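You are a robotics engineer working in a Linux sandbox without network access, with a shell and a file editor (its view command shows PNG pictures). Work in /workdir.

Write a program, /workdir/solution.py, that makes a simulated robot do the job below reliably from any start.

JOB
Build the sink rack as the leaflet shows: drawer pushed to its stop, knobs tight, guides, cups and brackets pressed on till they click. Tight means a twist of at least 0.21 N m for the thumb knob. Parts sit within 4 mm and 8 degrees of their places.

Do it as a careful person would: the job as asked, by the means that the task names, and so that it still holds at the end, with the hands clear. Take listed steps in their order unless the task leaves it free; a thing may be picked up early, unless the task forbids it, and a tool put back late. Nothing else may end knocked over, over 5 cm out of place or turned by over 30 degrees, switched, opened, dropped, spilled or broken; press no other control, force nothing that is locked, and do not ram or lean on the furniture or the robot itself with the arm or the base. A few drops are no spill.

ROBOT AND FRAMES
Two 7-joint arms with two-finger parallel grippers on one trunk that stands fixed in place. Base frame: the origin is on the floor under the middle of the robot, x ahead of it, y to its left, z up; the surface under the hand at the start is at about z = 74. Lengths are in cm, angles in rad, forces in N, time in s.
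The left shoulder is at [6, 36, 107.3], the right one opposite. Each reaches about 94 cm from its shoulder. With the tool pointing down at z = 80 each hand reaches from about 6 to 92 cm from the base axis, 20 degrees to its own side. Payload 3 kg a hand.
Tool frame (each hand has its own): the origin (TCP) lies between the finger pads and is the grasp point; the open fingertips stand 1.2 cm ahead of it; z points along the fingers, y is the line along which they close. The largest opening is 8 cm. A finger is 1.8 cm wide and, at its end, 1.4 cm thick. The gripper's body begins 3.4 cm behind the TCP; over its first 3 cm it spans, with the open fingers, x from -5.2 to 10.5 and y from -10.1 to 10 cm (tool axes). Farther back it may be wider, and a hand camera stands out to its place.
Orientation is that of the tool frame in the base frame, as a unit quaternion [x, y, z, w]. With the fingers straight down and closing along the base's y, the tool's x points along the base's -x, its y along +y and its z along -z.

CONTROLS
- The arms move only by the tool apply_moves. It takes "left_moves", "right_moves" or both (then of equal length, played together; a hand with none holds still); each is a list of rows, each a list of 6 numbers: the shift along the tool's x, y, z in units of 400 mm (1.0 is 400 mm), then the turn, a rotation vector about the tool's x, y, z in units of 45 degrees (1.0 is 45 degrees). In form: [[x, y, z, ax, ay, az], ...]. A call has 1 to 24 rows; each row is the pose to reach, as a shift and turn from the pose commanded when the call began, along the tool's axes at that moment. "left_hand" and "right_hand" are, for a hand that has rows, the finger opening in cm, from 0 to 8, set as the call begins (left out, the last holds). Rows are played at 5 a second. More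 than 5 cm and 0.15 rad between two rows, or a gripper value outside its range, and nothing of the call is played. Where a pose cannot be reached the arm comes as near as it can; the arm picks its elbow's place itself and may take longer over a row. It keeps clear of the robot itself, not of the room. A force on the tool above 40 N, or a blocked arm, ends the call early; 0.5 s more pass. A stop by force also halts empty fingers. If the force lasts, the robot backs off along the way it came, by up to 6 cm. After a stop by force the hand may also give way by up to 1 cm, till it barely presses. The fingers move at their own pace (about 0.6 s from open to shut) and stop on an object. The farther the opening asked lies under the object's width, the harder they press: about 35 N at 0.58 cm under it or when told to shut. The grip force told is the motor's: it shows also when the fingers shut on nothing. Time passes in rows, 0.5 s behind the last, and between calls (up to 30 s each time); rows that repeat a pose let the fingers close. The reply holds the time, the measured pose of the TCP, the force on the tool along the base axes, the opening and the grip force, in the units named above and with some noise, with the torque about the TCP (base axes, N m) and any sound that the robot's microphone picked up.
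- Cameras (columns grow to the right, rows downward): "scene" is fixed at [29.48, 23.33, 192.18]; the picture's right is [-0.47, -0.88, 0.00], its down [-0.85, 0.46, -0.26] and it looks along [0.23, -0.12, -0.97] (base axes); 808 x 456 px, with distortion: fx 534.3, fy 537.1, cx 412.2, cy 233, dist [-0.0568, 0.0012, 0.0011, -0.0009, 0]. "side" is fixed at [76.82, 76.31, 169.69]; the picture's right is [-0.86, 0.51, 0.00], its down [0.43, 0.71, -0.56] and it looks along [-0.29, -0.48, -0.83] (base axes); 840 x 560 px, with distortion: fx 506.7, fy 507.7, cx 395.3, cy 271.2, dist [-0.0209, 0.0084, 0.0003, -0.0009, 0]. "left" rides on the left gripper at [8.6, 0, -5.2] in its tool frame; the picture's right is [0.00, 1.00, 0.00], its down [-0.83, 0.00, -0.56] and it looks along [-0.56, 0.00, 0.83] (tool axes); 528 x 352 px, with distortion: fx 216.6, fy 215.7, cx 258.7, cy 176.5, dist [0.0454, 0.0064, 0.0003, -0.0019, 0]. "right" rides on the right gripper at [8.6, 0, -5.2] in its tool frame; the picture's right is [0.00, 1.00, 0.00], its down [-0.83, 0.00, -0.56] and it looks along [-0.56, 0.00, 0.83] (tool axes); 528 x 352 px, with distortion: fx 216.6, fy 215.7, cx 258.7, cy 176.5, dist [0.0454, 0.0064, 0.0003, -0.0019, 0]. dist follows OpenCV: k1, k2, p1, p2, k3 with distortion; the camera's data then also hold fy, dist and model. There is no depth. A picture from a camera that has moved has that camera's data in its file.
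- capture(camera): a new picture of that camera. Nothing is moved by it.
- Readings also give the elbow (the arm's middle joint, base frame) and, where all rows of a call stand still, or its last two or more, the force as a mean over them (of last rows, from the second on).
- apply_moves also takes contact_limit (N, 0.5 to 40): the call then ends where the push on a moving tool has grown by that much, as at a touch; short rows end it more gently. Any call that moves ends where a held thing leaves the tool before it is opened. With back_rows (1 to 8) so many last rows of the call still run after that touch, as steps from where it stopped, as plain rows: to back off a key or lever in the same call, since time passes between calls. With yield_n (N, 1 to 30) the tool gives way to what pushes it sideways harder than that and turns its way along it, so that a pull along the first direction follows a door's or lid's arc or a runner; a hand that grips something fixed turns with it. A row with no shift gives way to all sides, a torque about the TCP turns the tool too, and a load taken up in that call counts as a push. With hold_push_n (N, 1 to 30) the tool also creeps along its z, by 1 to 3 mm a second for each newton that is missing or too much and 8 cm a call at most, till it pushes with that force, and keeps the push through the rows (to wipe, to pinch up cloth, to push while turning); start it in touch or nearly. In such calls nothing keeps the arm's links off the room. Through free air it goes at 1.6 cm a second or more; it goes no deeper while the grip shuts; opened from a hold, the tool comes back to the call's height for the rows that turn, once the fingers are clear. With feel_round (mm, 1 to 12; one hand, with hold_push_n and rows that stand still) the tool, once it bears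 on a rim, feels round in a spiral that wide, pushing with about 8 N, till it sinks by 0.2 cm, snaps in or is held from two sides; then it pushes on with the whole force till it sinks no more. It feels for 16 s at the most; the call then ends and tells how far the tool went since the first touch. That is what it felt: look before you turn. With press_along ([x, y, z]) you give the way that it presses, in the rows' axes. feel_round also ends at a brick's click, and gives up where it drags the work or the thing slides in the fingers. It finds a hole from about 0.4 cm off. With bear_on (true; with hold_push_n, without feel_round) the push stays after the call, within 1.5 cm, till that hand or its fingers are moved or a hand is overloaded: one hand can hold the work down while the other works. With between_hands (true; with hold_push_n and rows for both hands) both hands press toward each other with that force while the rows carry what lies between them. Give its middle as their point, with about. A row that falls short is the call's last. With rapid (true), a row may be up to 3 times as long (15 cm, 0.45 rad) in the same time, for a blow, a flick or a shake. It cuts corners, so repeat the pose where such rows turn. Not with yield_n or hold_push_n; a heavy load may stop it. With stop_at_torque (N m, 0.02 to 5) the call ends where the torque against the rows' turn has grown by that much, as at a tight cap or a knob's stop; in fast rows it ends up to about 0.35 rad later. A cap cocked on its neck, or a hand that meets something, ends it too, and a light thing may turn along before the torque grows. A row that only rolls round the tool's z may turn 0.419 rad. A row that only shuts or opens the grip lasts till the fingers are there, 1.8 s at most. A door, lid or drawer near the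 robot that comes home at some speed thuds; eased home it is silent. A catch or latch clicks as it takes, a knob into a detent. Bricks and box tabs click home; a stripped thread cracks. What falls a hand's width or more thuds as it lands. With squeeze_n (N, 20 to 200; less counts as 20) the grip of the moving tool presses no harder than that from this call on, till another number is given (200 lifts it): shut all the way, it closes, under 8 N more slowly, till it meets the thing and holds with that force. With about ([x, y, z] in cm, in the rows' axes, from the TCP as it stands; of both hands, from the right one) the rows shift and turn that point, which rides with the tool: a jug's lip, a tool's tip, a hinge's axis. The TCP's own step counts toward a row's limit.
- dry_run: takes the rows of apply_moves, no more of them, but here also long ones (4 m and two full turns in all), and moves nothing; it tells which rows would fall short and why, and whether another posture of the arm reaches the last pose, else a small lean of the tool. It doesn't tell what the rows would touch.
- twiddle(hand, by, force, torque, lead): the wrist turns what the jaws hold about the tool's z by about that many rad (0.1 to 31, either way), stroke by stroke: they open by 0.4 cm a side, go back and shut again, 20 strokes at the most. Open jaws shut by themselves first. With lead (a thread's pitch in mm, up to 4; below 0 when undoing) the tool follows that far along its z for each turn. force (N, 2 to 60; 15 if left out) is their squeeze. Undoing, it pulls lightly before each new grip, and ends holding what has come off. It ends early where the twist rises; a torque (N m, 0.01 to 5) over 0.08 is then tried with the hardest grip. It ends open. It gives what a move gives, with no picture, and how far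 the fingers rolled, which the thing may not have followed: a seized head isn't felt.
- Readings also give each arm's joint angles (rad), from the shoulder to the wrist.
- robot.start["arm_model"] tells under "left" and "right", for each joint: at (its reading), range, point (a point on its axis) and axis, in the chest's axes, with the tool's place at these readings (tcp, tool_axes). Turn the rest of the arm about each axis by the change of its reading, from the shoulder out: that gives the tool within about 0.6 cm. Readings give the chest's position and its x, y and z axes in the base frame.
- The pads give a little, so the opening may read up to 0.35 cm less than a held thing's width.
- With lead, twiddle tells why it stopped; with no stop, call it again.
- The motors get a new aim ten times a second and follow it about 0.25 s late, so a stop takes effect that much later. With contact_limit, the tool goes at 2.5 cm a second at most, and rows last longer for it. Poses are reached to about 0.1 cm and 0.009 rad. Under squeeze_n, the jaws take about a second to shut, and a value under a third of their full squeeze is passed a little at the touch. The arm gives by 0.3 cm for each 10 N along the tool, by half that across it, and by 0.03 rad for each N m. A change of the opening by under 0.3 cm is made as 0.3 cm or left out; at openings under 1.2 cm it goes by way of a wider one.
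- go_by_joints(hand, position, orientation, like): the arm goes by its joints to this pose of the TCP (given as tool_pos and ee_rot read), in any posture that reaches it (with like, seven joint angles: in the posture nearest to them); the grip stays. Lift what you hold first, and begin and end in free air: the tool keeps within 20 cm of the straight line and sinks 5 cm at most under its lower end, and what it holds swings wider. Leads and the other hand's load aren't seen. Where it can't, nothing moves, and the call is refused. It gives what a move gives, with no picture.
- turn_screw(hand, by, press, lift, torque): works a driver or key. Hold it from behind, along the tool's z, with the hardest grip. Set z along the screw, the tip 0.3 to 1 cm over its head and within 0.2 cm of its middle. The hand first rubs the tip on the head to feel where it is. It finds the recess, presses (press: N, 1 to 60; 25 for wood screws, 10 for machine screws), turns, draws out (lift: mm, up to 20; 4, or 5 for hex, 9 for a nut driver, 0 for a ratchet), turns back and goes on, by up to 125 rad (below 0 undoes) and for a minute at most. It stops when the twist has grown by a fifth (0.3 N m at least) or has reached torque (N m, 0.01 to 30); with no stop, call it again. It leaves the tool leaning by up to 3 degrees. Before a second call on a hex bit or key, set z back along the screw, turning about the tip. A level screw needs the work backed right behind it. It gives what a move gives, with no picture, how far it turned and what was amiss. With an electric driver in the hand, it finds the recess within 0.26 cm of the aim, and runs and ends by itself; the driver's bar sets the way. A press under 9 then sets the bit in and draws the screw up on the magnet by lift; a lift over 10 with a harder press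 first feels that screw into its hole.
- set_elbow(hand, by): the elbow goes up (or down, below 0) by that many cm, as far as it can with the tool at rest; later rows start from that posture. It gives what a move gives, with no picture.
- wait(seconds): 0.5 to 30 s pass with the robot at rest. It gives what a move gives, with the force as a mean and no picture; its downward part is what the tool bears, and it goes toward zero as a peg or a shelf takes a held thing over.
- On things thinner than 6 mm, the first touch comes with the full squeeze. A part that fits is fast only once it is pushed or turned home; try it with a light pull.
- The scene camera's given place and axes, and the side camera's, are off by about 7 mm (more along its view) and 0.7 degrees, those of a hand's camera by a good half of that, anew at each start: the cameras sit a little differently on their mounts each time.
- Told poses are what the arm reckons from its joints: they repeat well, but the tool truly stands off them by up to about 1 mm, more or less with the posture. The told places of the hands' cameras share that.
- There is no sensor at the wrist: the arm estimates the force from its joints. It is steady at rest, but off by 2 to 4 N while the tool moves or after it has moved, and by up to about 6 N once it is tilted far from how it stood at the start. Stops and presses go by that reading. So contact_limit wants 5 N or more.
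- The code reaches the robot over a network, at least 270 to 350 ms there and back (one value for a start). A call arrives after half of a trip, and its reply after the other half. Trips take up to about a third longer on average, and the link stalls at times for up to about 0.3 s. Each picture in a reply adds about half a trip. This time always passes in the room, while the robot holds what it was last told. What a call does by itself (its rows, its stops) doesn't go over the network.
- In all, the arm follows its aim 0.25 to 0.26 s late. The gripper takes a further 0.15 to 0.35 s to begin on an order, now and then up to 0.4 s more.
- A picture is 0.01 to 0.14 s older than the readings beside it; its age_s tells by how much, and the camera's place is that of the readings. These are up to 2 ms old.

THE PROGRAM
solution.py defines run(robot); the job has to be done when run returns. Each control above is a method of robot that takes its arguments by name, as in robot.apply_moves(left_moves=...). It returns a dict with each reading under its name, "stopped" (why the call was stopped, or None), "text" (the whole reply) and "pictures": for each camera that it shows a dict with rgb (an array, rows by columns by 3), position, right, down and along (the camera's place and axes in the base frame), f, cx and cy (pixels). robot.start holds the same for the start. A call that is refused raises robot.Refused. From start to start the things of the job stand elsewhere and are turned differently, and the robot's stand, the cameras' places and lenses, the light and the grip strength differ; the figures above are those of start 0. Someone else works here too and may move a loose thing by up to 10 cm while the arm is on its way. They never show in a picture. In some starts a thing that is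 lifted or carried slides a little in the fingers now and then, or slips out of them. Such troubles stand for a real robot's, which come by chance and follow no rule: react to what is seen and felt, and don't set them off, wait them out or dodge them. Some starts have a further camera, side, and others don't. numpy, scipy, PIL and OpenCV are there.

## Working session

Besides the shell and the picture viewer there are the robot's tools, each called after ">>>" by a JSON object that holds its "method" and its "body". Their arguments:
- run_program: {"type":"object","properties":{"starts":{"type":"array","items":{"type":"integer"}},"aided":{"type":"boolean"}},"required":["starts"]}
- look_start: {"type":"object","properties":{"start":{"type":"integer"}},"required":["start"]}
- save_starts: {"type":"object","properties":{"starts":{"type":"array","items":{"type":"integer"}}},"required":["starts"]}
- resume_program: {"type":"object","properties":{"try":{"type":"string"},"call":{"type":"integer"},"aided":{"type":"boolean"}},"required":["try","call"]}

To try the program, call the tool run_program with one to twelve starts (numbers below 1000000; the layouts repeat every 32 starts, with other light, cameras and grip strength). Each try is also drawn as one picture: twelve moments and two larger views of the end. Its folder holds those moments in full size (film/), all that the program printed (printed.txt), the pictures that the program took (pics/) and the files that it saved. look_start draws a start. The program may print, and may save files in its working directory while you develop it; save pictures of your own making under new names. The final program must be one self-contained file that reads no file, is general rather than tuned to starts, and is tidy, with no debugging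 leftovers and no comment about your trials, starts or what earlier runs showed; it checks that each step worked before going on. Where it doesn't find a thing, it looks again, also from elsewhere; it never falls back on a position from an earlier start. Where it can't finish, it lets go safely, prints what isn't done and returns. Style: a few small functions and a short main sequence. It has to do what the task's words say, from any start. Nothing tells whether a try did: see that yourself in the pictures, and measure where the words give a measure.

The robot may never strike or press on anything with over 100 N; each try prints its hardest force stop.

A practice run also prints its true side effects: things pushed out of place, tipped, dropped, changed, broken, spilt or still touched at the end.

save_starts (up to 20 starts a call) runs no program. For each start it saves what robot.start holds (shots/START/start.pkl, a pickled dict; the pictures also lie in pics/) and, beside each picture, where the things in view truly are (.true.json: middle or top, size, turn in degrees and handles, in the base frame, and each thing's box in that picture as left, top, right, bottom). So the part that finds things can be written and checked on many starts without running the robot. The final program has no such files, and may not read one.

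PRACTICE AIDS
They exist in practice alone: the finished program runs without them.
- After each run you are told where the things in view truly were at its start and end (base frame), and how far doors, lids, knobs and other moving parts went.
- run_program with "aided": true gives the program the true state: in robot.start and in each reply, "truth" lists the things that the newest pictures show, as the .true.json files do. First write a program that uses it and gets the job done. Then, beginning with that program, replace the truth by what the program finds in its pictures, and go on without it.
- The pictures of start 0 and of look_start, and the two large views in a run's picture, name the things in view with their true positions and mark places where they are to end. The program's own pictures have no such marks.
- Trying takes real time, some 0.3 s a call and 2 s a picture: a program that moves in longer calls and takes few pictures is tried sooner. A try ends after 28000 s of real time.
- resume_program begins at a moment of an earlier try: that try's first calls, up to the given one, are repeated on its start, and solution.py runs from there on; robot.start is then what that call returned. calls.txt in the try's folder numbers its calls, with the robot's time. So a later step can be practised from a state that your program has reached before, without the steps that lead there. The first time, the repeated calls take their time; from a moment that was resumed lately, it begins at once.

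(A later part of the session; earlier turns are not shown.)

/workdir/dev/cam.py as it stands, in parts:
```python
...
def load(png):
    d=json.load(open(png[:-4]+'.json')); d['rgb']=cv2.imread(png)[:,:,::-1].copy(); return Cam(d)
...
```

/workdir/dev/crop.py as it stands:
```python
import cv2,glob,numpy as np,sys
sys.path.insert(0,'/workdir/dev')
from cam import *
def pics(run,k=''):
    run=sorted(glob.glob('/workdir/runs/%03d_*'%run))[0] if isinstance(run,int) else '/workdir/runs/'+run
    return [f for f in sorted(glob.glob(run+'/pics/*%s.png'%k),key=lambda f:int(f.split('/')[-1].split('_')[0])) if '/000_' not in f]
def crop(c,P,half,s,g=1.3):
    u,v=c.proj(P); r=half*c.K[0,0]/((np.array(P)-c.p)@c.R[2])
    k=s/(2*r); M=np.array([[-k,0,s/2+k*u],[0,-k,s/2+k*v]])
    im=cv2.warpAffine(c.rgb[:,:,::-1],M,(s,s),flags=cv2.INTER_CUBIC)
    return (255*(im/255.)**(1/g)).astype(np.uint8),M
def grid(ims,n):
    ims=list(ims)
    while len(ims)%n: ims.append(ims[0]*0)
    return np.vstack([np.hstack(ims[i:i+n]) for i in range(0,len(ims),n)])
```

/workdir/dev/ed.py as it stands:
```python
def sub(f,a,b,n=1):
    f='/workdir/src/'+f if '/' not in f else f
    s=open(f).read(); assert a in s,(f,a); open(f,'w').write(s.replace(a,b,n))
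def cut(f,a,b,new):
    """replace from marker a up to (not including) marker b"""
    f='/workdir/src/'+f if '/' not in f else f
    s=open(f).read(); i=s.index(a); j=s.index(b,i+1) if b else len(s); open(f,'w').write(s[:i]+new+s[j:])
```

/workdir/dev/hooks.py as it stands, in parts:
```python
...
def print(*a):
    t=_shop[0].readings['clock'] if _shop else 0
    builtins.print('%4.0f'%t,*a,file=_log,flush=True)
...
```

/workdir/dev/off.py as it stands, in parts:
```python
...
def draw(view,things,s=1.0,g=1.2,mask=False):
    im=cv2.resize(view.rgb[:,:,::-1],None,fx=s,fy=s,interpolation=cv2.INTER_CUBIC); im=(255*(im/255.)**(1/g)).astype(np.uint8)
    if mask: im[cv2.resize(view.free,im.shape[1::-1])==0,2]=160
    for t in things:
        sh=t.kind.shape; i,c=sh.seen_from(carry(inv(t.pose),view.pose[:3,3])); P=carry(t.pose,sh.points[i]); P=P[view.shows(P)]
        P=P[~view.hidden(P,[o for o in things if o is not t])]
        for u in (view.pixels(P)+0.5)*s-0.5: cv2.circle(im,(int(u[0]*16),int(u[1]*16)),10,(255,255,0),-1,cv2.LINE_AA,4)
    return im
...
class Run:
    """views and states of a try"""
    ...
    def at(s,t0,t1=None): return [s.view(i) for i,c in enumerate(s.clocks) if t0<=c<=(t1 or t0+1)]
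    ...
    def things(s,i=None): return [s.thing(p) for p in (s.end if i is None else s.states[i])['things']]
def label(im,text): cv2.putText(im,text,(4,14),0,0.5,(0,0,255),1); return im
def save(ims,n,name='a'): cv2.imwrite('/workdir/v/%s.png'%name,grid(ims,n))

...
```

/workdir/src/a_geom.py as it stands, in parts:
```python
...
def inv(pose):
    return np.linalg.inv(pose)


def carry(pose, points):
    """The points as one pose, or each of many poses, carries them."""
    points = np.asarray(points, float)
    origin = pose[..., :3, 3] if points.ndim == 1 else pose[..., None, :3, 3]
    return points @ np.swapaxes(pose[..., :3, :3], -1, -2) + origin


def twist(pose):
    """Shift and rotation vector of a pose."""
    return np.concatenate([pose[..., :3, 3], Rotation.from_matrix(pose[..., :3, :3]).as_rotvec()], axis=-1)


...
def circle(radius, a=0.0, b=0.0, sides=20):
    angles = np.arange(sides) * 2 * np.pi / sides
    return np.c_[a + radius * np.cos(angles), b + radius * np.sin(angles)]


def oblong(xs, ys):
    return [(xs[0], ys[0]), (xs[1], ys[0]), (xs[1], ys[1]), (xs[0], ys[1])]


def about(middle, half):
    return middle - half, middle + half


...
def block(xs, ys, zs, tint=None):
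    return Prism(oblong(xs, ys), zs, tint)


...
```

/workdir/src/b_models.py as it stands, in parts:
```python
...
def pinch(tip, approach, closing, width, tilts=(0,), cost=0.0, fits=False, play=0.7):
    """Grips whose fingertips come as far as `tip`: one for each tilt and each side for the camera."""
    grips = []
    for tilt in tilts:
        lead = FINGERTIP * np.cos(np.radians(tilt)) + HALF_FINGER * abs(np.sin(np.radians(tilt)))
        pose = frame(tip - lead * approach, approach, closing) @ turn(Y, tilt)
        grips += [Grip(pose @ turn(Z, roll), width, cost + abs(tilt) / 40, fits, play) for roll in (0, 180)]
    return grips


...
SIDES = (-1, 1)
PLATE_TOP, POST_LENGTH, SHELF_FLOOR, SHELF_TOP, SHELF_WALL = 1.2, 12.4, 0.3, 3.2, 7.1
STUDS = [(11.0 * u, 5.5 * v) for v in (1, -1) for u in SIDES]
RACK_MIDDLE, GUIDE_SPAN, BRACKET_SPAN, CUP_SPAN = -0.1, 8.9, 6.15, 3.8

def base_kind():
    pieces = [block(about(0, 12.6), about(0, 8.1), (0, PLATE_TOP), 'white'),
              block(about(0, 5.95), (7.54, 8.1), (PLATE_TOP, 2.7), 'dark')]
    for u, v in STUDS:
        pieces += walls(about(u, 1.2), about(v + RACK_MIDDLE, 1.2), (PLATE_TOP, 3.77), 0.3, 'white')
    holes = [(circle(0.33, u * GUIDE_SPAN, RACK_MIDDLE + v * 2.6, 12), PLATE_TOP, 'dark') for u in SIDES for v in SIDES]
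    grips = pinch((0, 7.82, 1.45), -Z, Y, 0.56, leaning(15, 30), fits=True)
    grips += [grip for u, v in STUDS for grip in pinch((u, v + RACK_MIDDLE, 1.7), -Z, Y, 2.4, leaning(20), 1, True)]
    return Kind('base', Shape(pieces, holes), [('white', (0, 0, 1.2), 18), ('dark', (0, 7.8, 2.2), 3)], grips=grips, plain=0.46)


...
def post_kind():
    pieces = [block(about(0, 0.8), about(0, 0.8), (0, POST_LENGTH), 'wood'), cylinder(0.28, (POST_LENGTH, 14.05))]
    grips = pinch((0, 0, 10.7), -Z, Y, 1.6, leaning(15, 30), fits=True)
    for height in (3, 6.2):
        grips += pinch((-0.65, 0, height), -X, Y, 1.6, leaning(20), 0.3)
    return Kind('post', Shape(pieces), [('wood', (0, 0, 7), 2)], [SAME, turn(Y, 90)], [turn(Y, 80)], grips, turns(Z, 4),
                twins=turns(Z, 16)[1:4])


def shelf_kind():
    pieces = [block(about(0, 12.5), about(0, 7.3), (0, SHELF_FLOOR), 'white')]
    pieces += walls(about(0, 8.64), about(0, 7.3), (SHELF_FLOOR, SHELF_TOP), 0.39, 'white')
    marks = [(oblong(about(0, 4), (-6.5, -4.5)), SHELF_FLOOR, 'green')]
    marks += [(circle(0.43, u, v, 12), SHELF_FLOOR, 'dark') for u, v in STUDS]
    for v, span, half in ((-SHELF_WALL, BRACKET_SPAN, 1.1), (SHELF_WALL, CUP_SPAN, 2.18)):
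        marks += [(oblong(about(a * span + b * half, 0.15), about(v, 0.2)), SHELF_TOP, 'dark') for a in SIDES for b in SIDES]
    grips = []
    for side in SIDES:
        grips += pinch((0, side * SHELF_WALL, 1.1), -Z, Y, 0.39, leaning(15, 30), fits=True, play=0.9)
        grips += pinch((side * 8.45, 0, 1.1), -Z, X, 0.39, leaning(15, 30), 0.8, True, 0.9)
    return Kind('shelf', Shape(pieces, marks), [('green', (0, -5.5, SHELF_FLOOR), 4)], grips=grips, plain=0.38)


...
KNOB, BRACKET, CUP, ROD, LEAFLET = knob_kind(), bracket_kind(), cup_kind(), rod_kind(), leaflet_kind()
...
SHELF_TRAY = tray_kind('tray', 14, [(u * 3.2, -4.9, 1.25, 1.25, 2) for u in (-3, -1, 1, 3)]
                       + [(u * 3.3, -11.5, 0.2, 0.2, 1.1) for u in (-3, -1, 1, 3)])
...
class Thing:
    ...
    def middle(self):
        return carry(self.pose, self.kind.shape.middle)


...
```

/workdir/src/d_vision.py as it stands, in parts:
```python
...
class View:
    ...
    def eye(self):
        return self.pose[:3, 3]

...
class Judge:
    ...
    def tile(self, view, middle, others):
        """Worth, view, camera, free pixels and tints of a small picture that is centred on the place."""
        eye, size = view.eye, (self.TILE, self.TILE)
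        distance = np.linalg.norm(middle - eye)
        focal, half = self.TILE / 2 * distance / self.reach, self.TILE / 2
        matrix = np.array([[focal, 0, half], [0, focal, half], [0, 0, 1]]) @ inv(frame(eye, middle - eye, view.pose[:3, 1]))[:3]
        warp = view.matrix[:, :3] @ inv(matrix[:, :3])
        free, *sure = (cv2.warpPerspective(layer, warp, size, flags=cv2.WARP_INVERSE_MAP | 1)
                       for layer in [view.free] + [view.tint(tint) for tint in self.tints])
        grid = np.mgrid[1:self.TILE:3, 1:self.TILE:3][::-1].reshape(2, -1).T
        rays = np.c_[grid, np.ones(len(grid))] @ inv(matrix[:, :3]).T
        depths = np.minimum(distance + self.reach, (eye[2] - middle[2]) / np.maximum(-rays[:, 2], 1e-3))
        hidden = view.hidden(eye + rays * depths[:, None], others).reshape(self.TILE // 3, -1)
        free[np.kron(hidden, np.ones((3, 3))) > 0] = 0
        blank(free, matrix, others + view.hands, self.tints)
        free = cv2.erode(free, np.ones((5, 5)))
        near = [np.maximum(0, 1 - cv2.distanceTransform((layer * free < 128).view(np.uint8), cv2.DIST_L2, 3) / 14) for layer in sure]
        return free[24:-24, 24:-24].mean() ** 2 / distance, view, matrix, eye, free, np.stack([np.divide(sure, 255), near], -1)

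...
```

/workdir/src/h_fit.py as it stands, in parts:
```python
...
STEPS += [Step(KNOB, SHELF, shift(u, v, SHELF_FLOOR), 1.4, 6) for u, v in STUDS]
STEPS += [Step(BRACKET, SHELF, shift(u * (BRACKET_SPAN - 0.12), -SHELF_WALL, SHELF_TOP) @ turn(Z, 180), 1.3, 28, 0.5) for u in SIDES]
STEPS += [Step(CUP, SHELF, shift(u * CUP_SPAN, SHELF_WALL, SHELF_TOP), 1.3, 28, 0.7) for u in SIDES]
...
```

View /workdir/v/a.png

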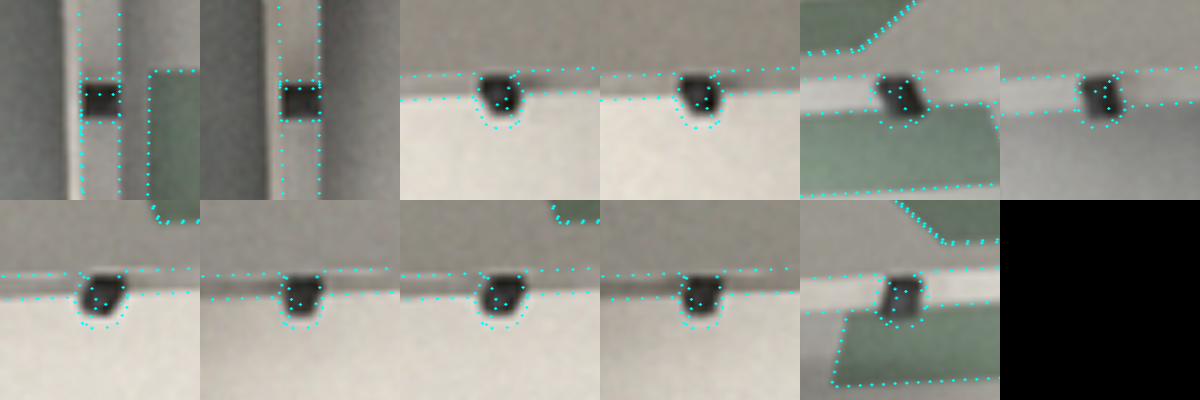

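```bash
cd /workdir/dev; python - <<'E'
from ed import *
sub('b_models.py',"= 1.2, 12.4, 0.3, 3.2, 7.1","= 1.38, 12.5, 0.4, 2.85, 7.1")
sub('b_models.py',"= -0.1, 8.9, 6.15, 3.8","= -0.1, 8.9, 5.88, 4.22")
sub('b_models.py',"(POST_LENGTH, 14.05)","(POST_LENGTH, 14.1)")
sub('b_models.py',"pinch((0, 7.82, 1.45)","pinch((0, 7.82, 1.65)")
cut('b_models.py',"    marks = [(oblong(about(0, 4), (-6.5","    grips = []\n    for side in SIDES:\n        grips += pinch((0, side * SHELF_WALL","""    pieces += [block(about(0, 4), (-7.33, -7.3), (0.62, 2.2), 'green')]
    for v, span, half in ((-SHELF_WALL, BRACKET_SPAN, 1.14), (SHELF_WALL, CUP_SPAN, 2.26)):
        pieces += [block(about(a * span + b * half, 0.12), about(v, 0.2), (SHELF_TOP, 3.16), 'dark') for a in SIDES for b in SIDES]
    marks = [(oblong(about(0, 4), (-6.5, -4.5)), SHELF_FLOOR, 'green')]
    marks += [(circle(0.47, u, v, 12), SHELF_FLOOR, 'dark') for u, v in STUDS]
""")
sub('b_models.py',"SHELF_WALL, 1.1), -Z","SHELF_WALL, 0.8), -Z"); sub('b_models.py',"8.45, 0, 1.1), -Z","8.45, 0, 0.8), -Z")
sub('h_fit.py',"u * (BRACKET_SPAN - 0.12)","u * BRACKET_SPAN")
sub('d_vision.py',"depths = np.minimum(distance + self.reach, (eye[2] - middle[2]) / np.maximum(-rays[:, 2], 1e-3))","depths = np.clip((eye[2] - middle[2]) / np.maximum(-rays[:, 2], 1e-3), distance / 2, distance + self.reach)")
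E
python - <<'E'
from off import *
for s in (1,3,5,8,11,17):
    d=pickle.load(open('/workdir/runs/015_start%d/cp_0.pkl'%s,'rb')); e=pickle.load(open('/workdir/runs/015_start%d/end.pkl'%s,'rb'))
    T={t[0]:t[1] for t in d['things']}; E={t[0]:t[1] for t in e['things']}
    posts=np.array([t[1][:3,3] for t in d['things'] if t[0]=='POST'])
    print(s,carry(inv(T['SHELF_TRAY']),posts.mean(0)),twist(inv(T['SHELF_TRAY'])@E['SHELF_TRAY'])[[0,1,5]],'|',carry(inv(T['DRAWER_TRAY']),T['DRAWER'][:3,3]),twist(inv(T['DRAWER_TRAY'])@E['DRAWER_TRAY'])[[0,1,5]])
r=Run(15,8); V=r.at(938,960)+r.at(690,712); ims=[label(draw(v,[t for t in r.things(v.i) if t.kind in(SHELF_TRAY,KNOB)],0.9),'%d'%v.clock) for v in V[1:7]]; save(ims,3)
E
```

```text
1 [-0.11 -4.34  0.29] [ 0. -0. -0.] | [-3.78  8.11  0.17] [ 0.16  0.06 -0.01]
3 [ 0.16 -5.19  0.38] [-0.34  0.17 -0.02] | [-3.8   8.11  0.31] [-0.12 -0.15 -0.  ]
5 [ 0.4  -5.27  0.39] [ 0. -0.  0.] | [-3.95  8.04  0.31] [-0.   -0.25  0.01]
8 [ 0.01 -4.97  0.39] [ 0.39 -0.42 -0.  ] | [-3.8   8.22  0.28] [ 0.12  0.04 -0.  ]
11 [ 0.23 -4.95  0.39] [ 0.  0. -0.] | [-3.66  8.06  0.26] [ 0.23  0.03 -0.  ]
17 [ 0.42 -4.65  0.39] [ 0.  0. -0.] | [-4.23  8.06  0.29] [ 0.05 -0.1   0.01]
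```

View /workdir/v/a.png

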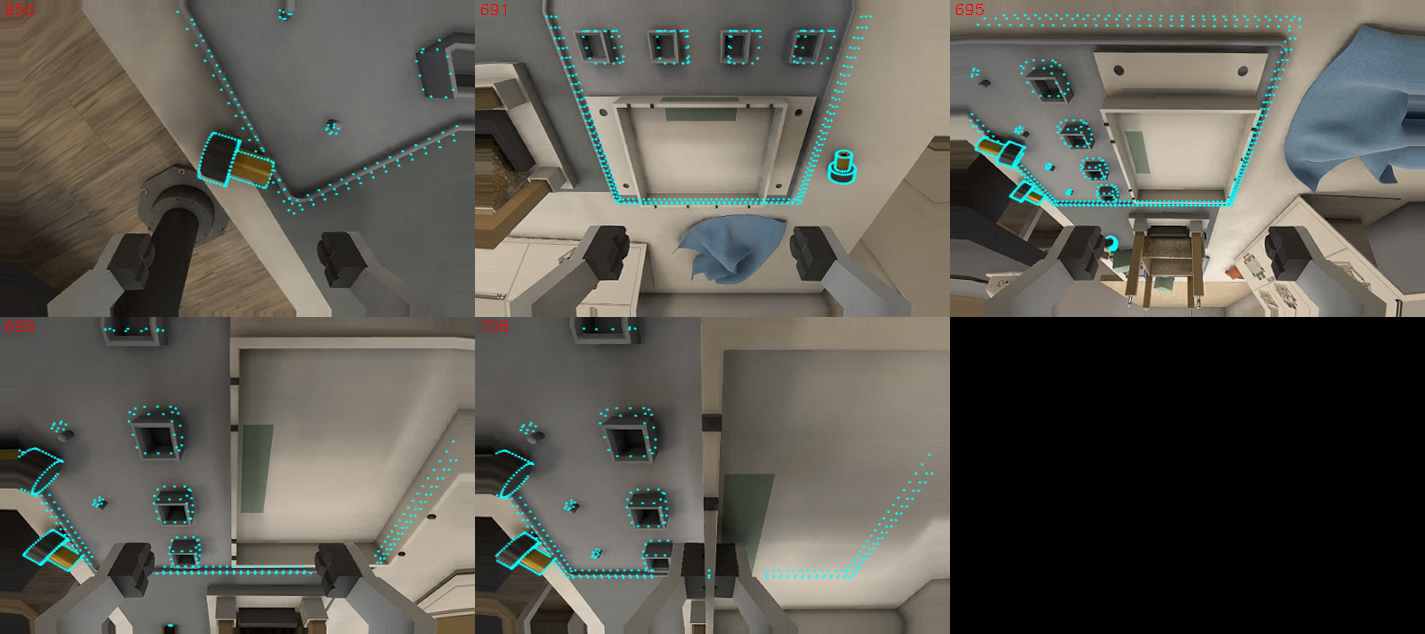

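```bash
cd /workdir; wc -l src/*.py dev/*.py; ls runs | tail -20
```

```text
   201 src/a_geom.py
   307 src/b_models.py
   285 src/c_motion.py
   422 src/d_vision.py
    96 src/e_look.py
   148 src/f_stock.py
   250 src/g_hold.py
   136 src/h_fit.py
     5 dev/build.py
    19 dev/c1.py
    34 dev/c2.py
    28 dev/cam.py
    15 dev/crop.py
   108 dev/devfit.py
     9 dev/dims.py
    54 dev/dims2.py
    43 dev/dims3.py
    43 dev/e1.py
     7 dev/ed.py
    17 dev/f1.py
    12 dev/f2.py
    19 dev/f3.py
    13 dev/f4.py
    15 dev/f5.py
    25 dev/f6.py
    15 dev/f7.py
    11 dev/f8.py
    55 dev/hooks.py
     7 dev/lg.py
     4 dev/lib.py
     5 dev/m_stock.py
    17 dev/m_survey.py
    15 dev/m_try.py
    57 dev/models.py
    18 dev/mont.py
    70 dev/off.py
   159 dev/old_geom.py
    12 dev/p1.py
    23 dev/p2.py
    20 dev/p3.py
    10 dev/p4.py
     3 dev/sh.py
    12 dev/t1.py
    29 dev/t10.py
    12 dev/t11.py
     8 dev/t2.py
    26 dev/t3.py
     9 dev/t4.py
     6 dev/t5.py
    19 dev/t6.py
    21 dev/t7.py
     8 dev/t8.py
    19 dev/t9.py
    10 dev/why.py
    43 dev/xlib.py
  3034 total
011_start31
011_start5
011_start8
012_start0
012_start13
012_start21
012_start26
012_start31
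012_start5
013_start0
013_start1
013_start2
013_start5
014_start5
015_start1
015_start11
015_start17
015_start3
015_start5
015_start8
```

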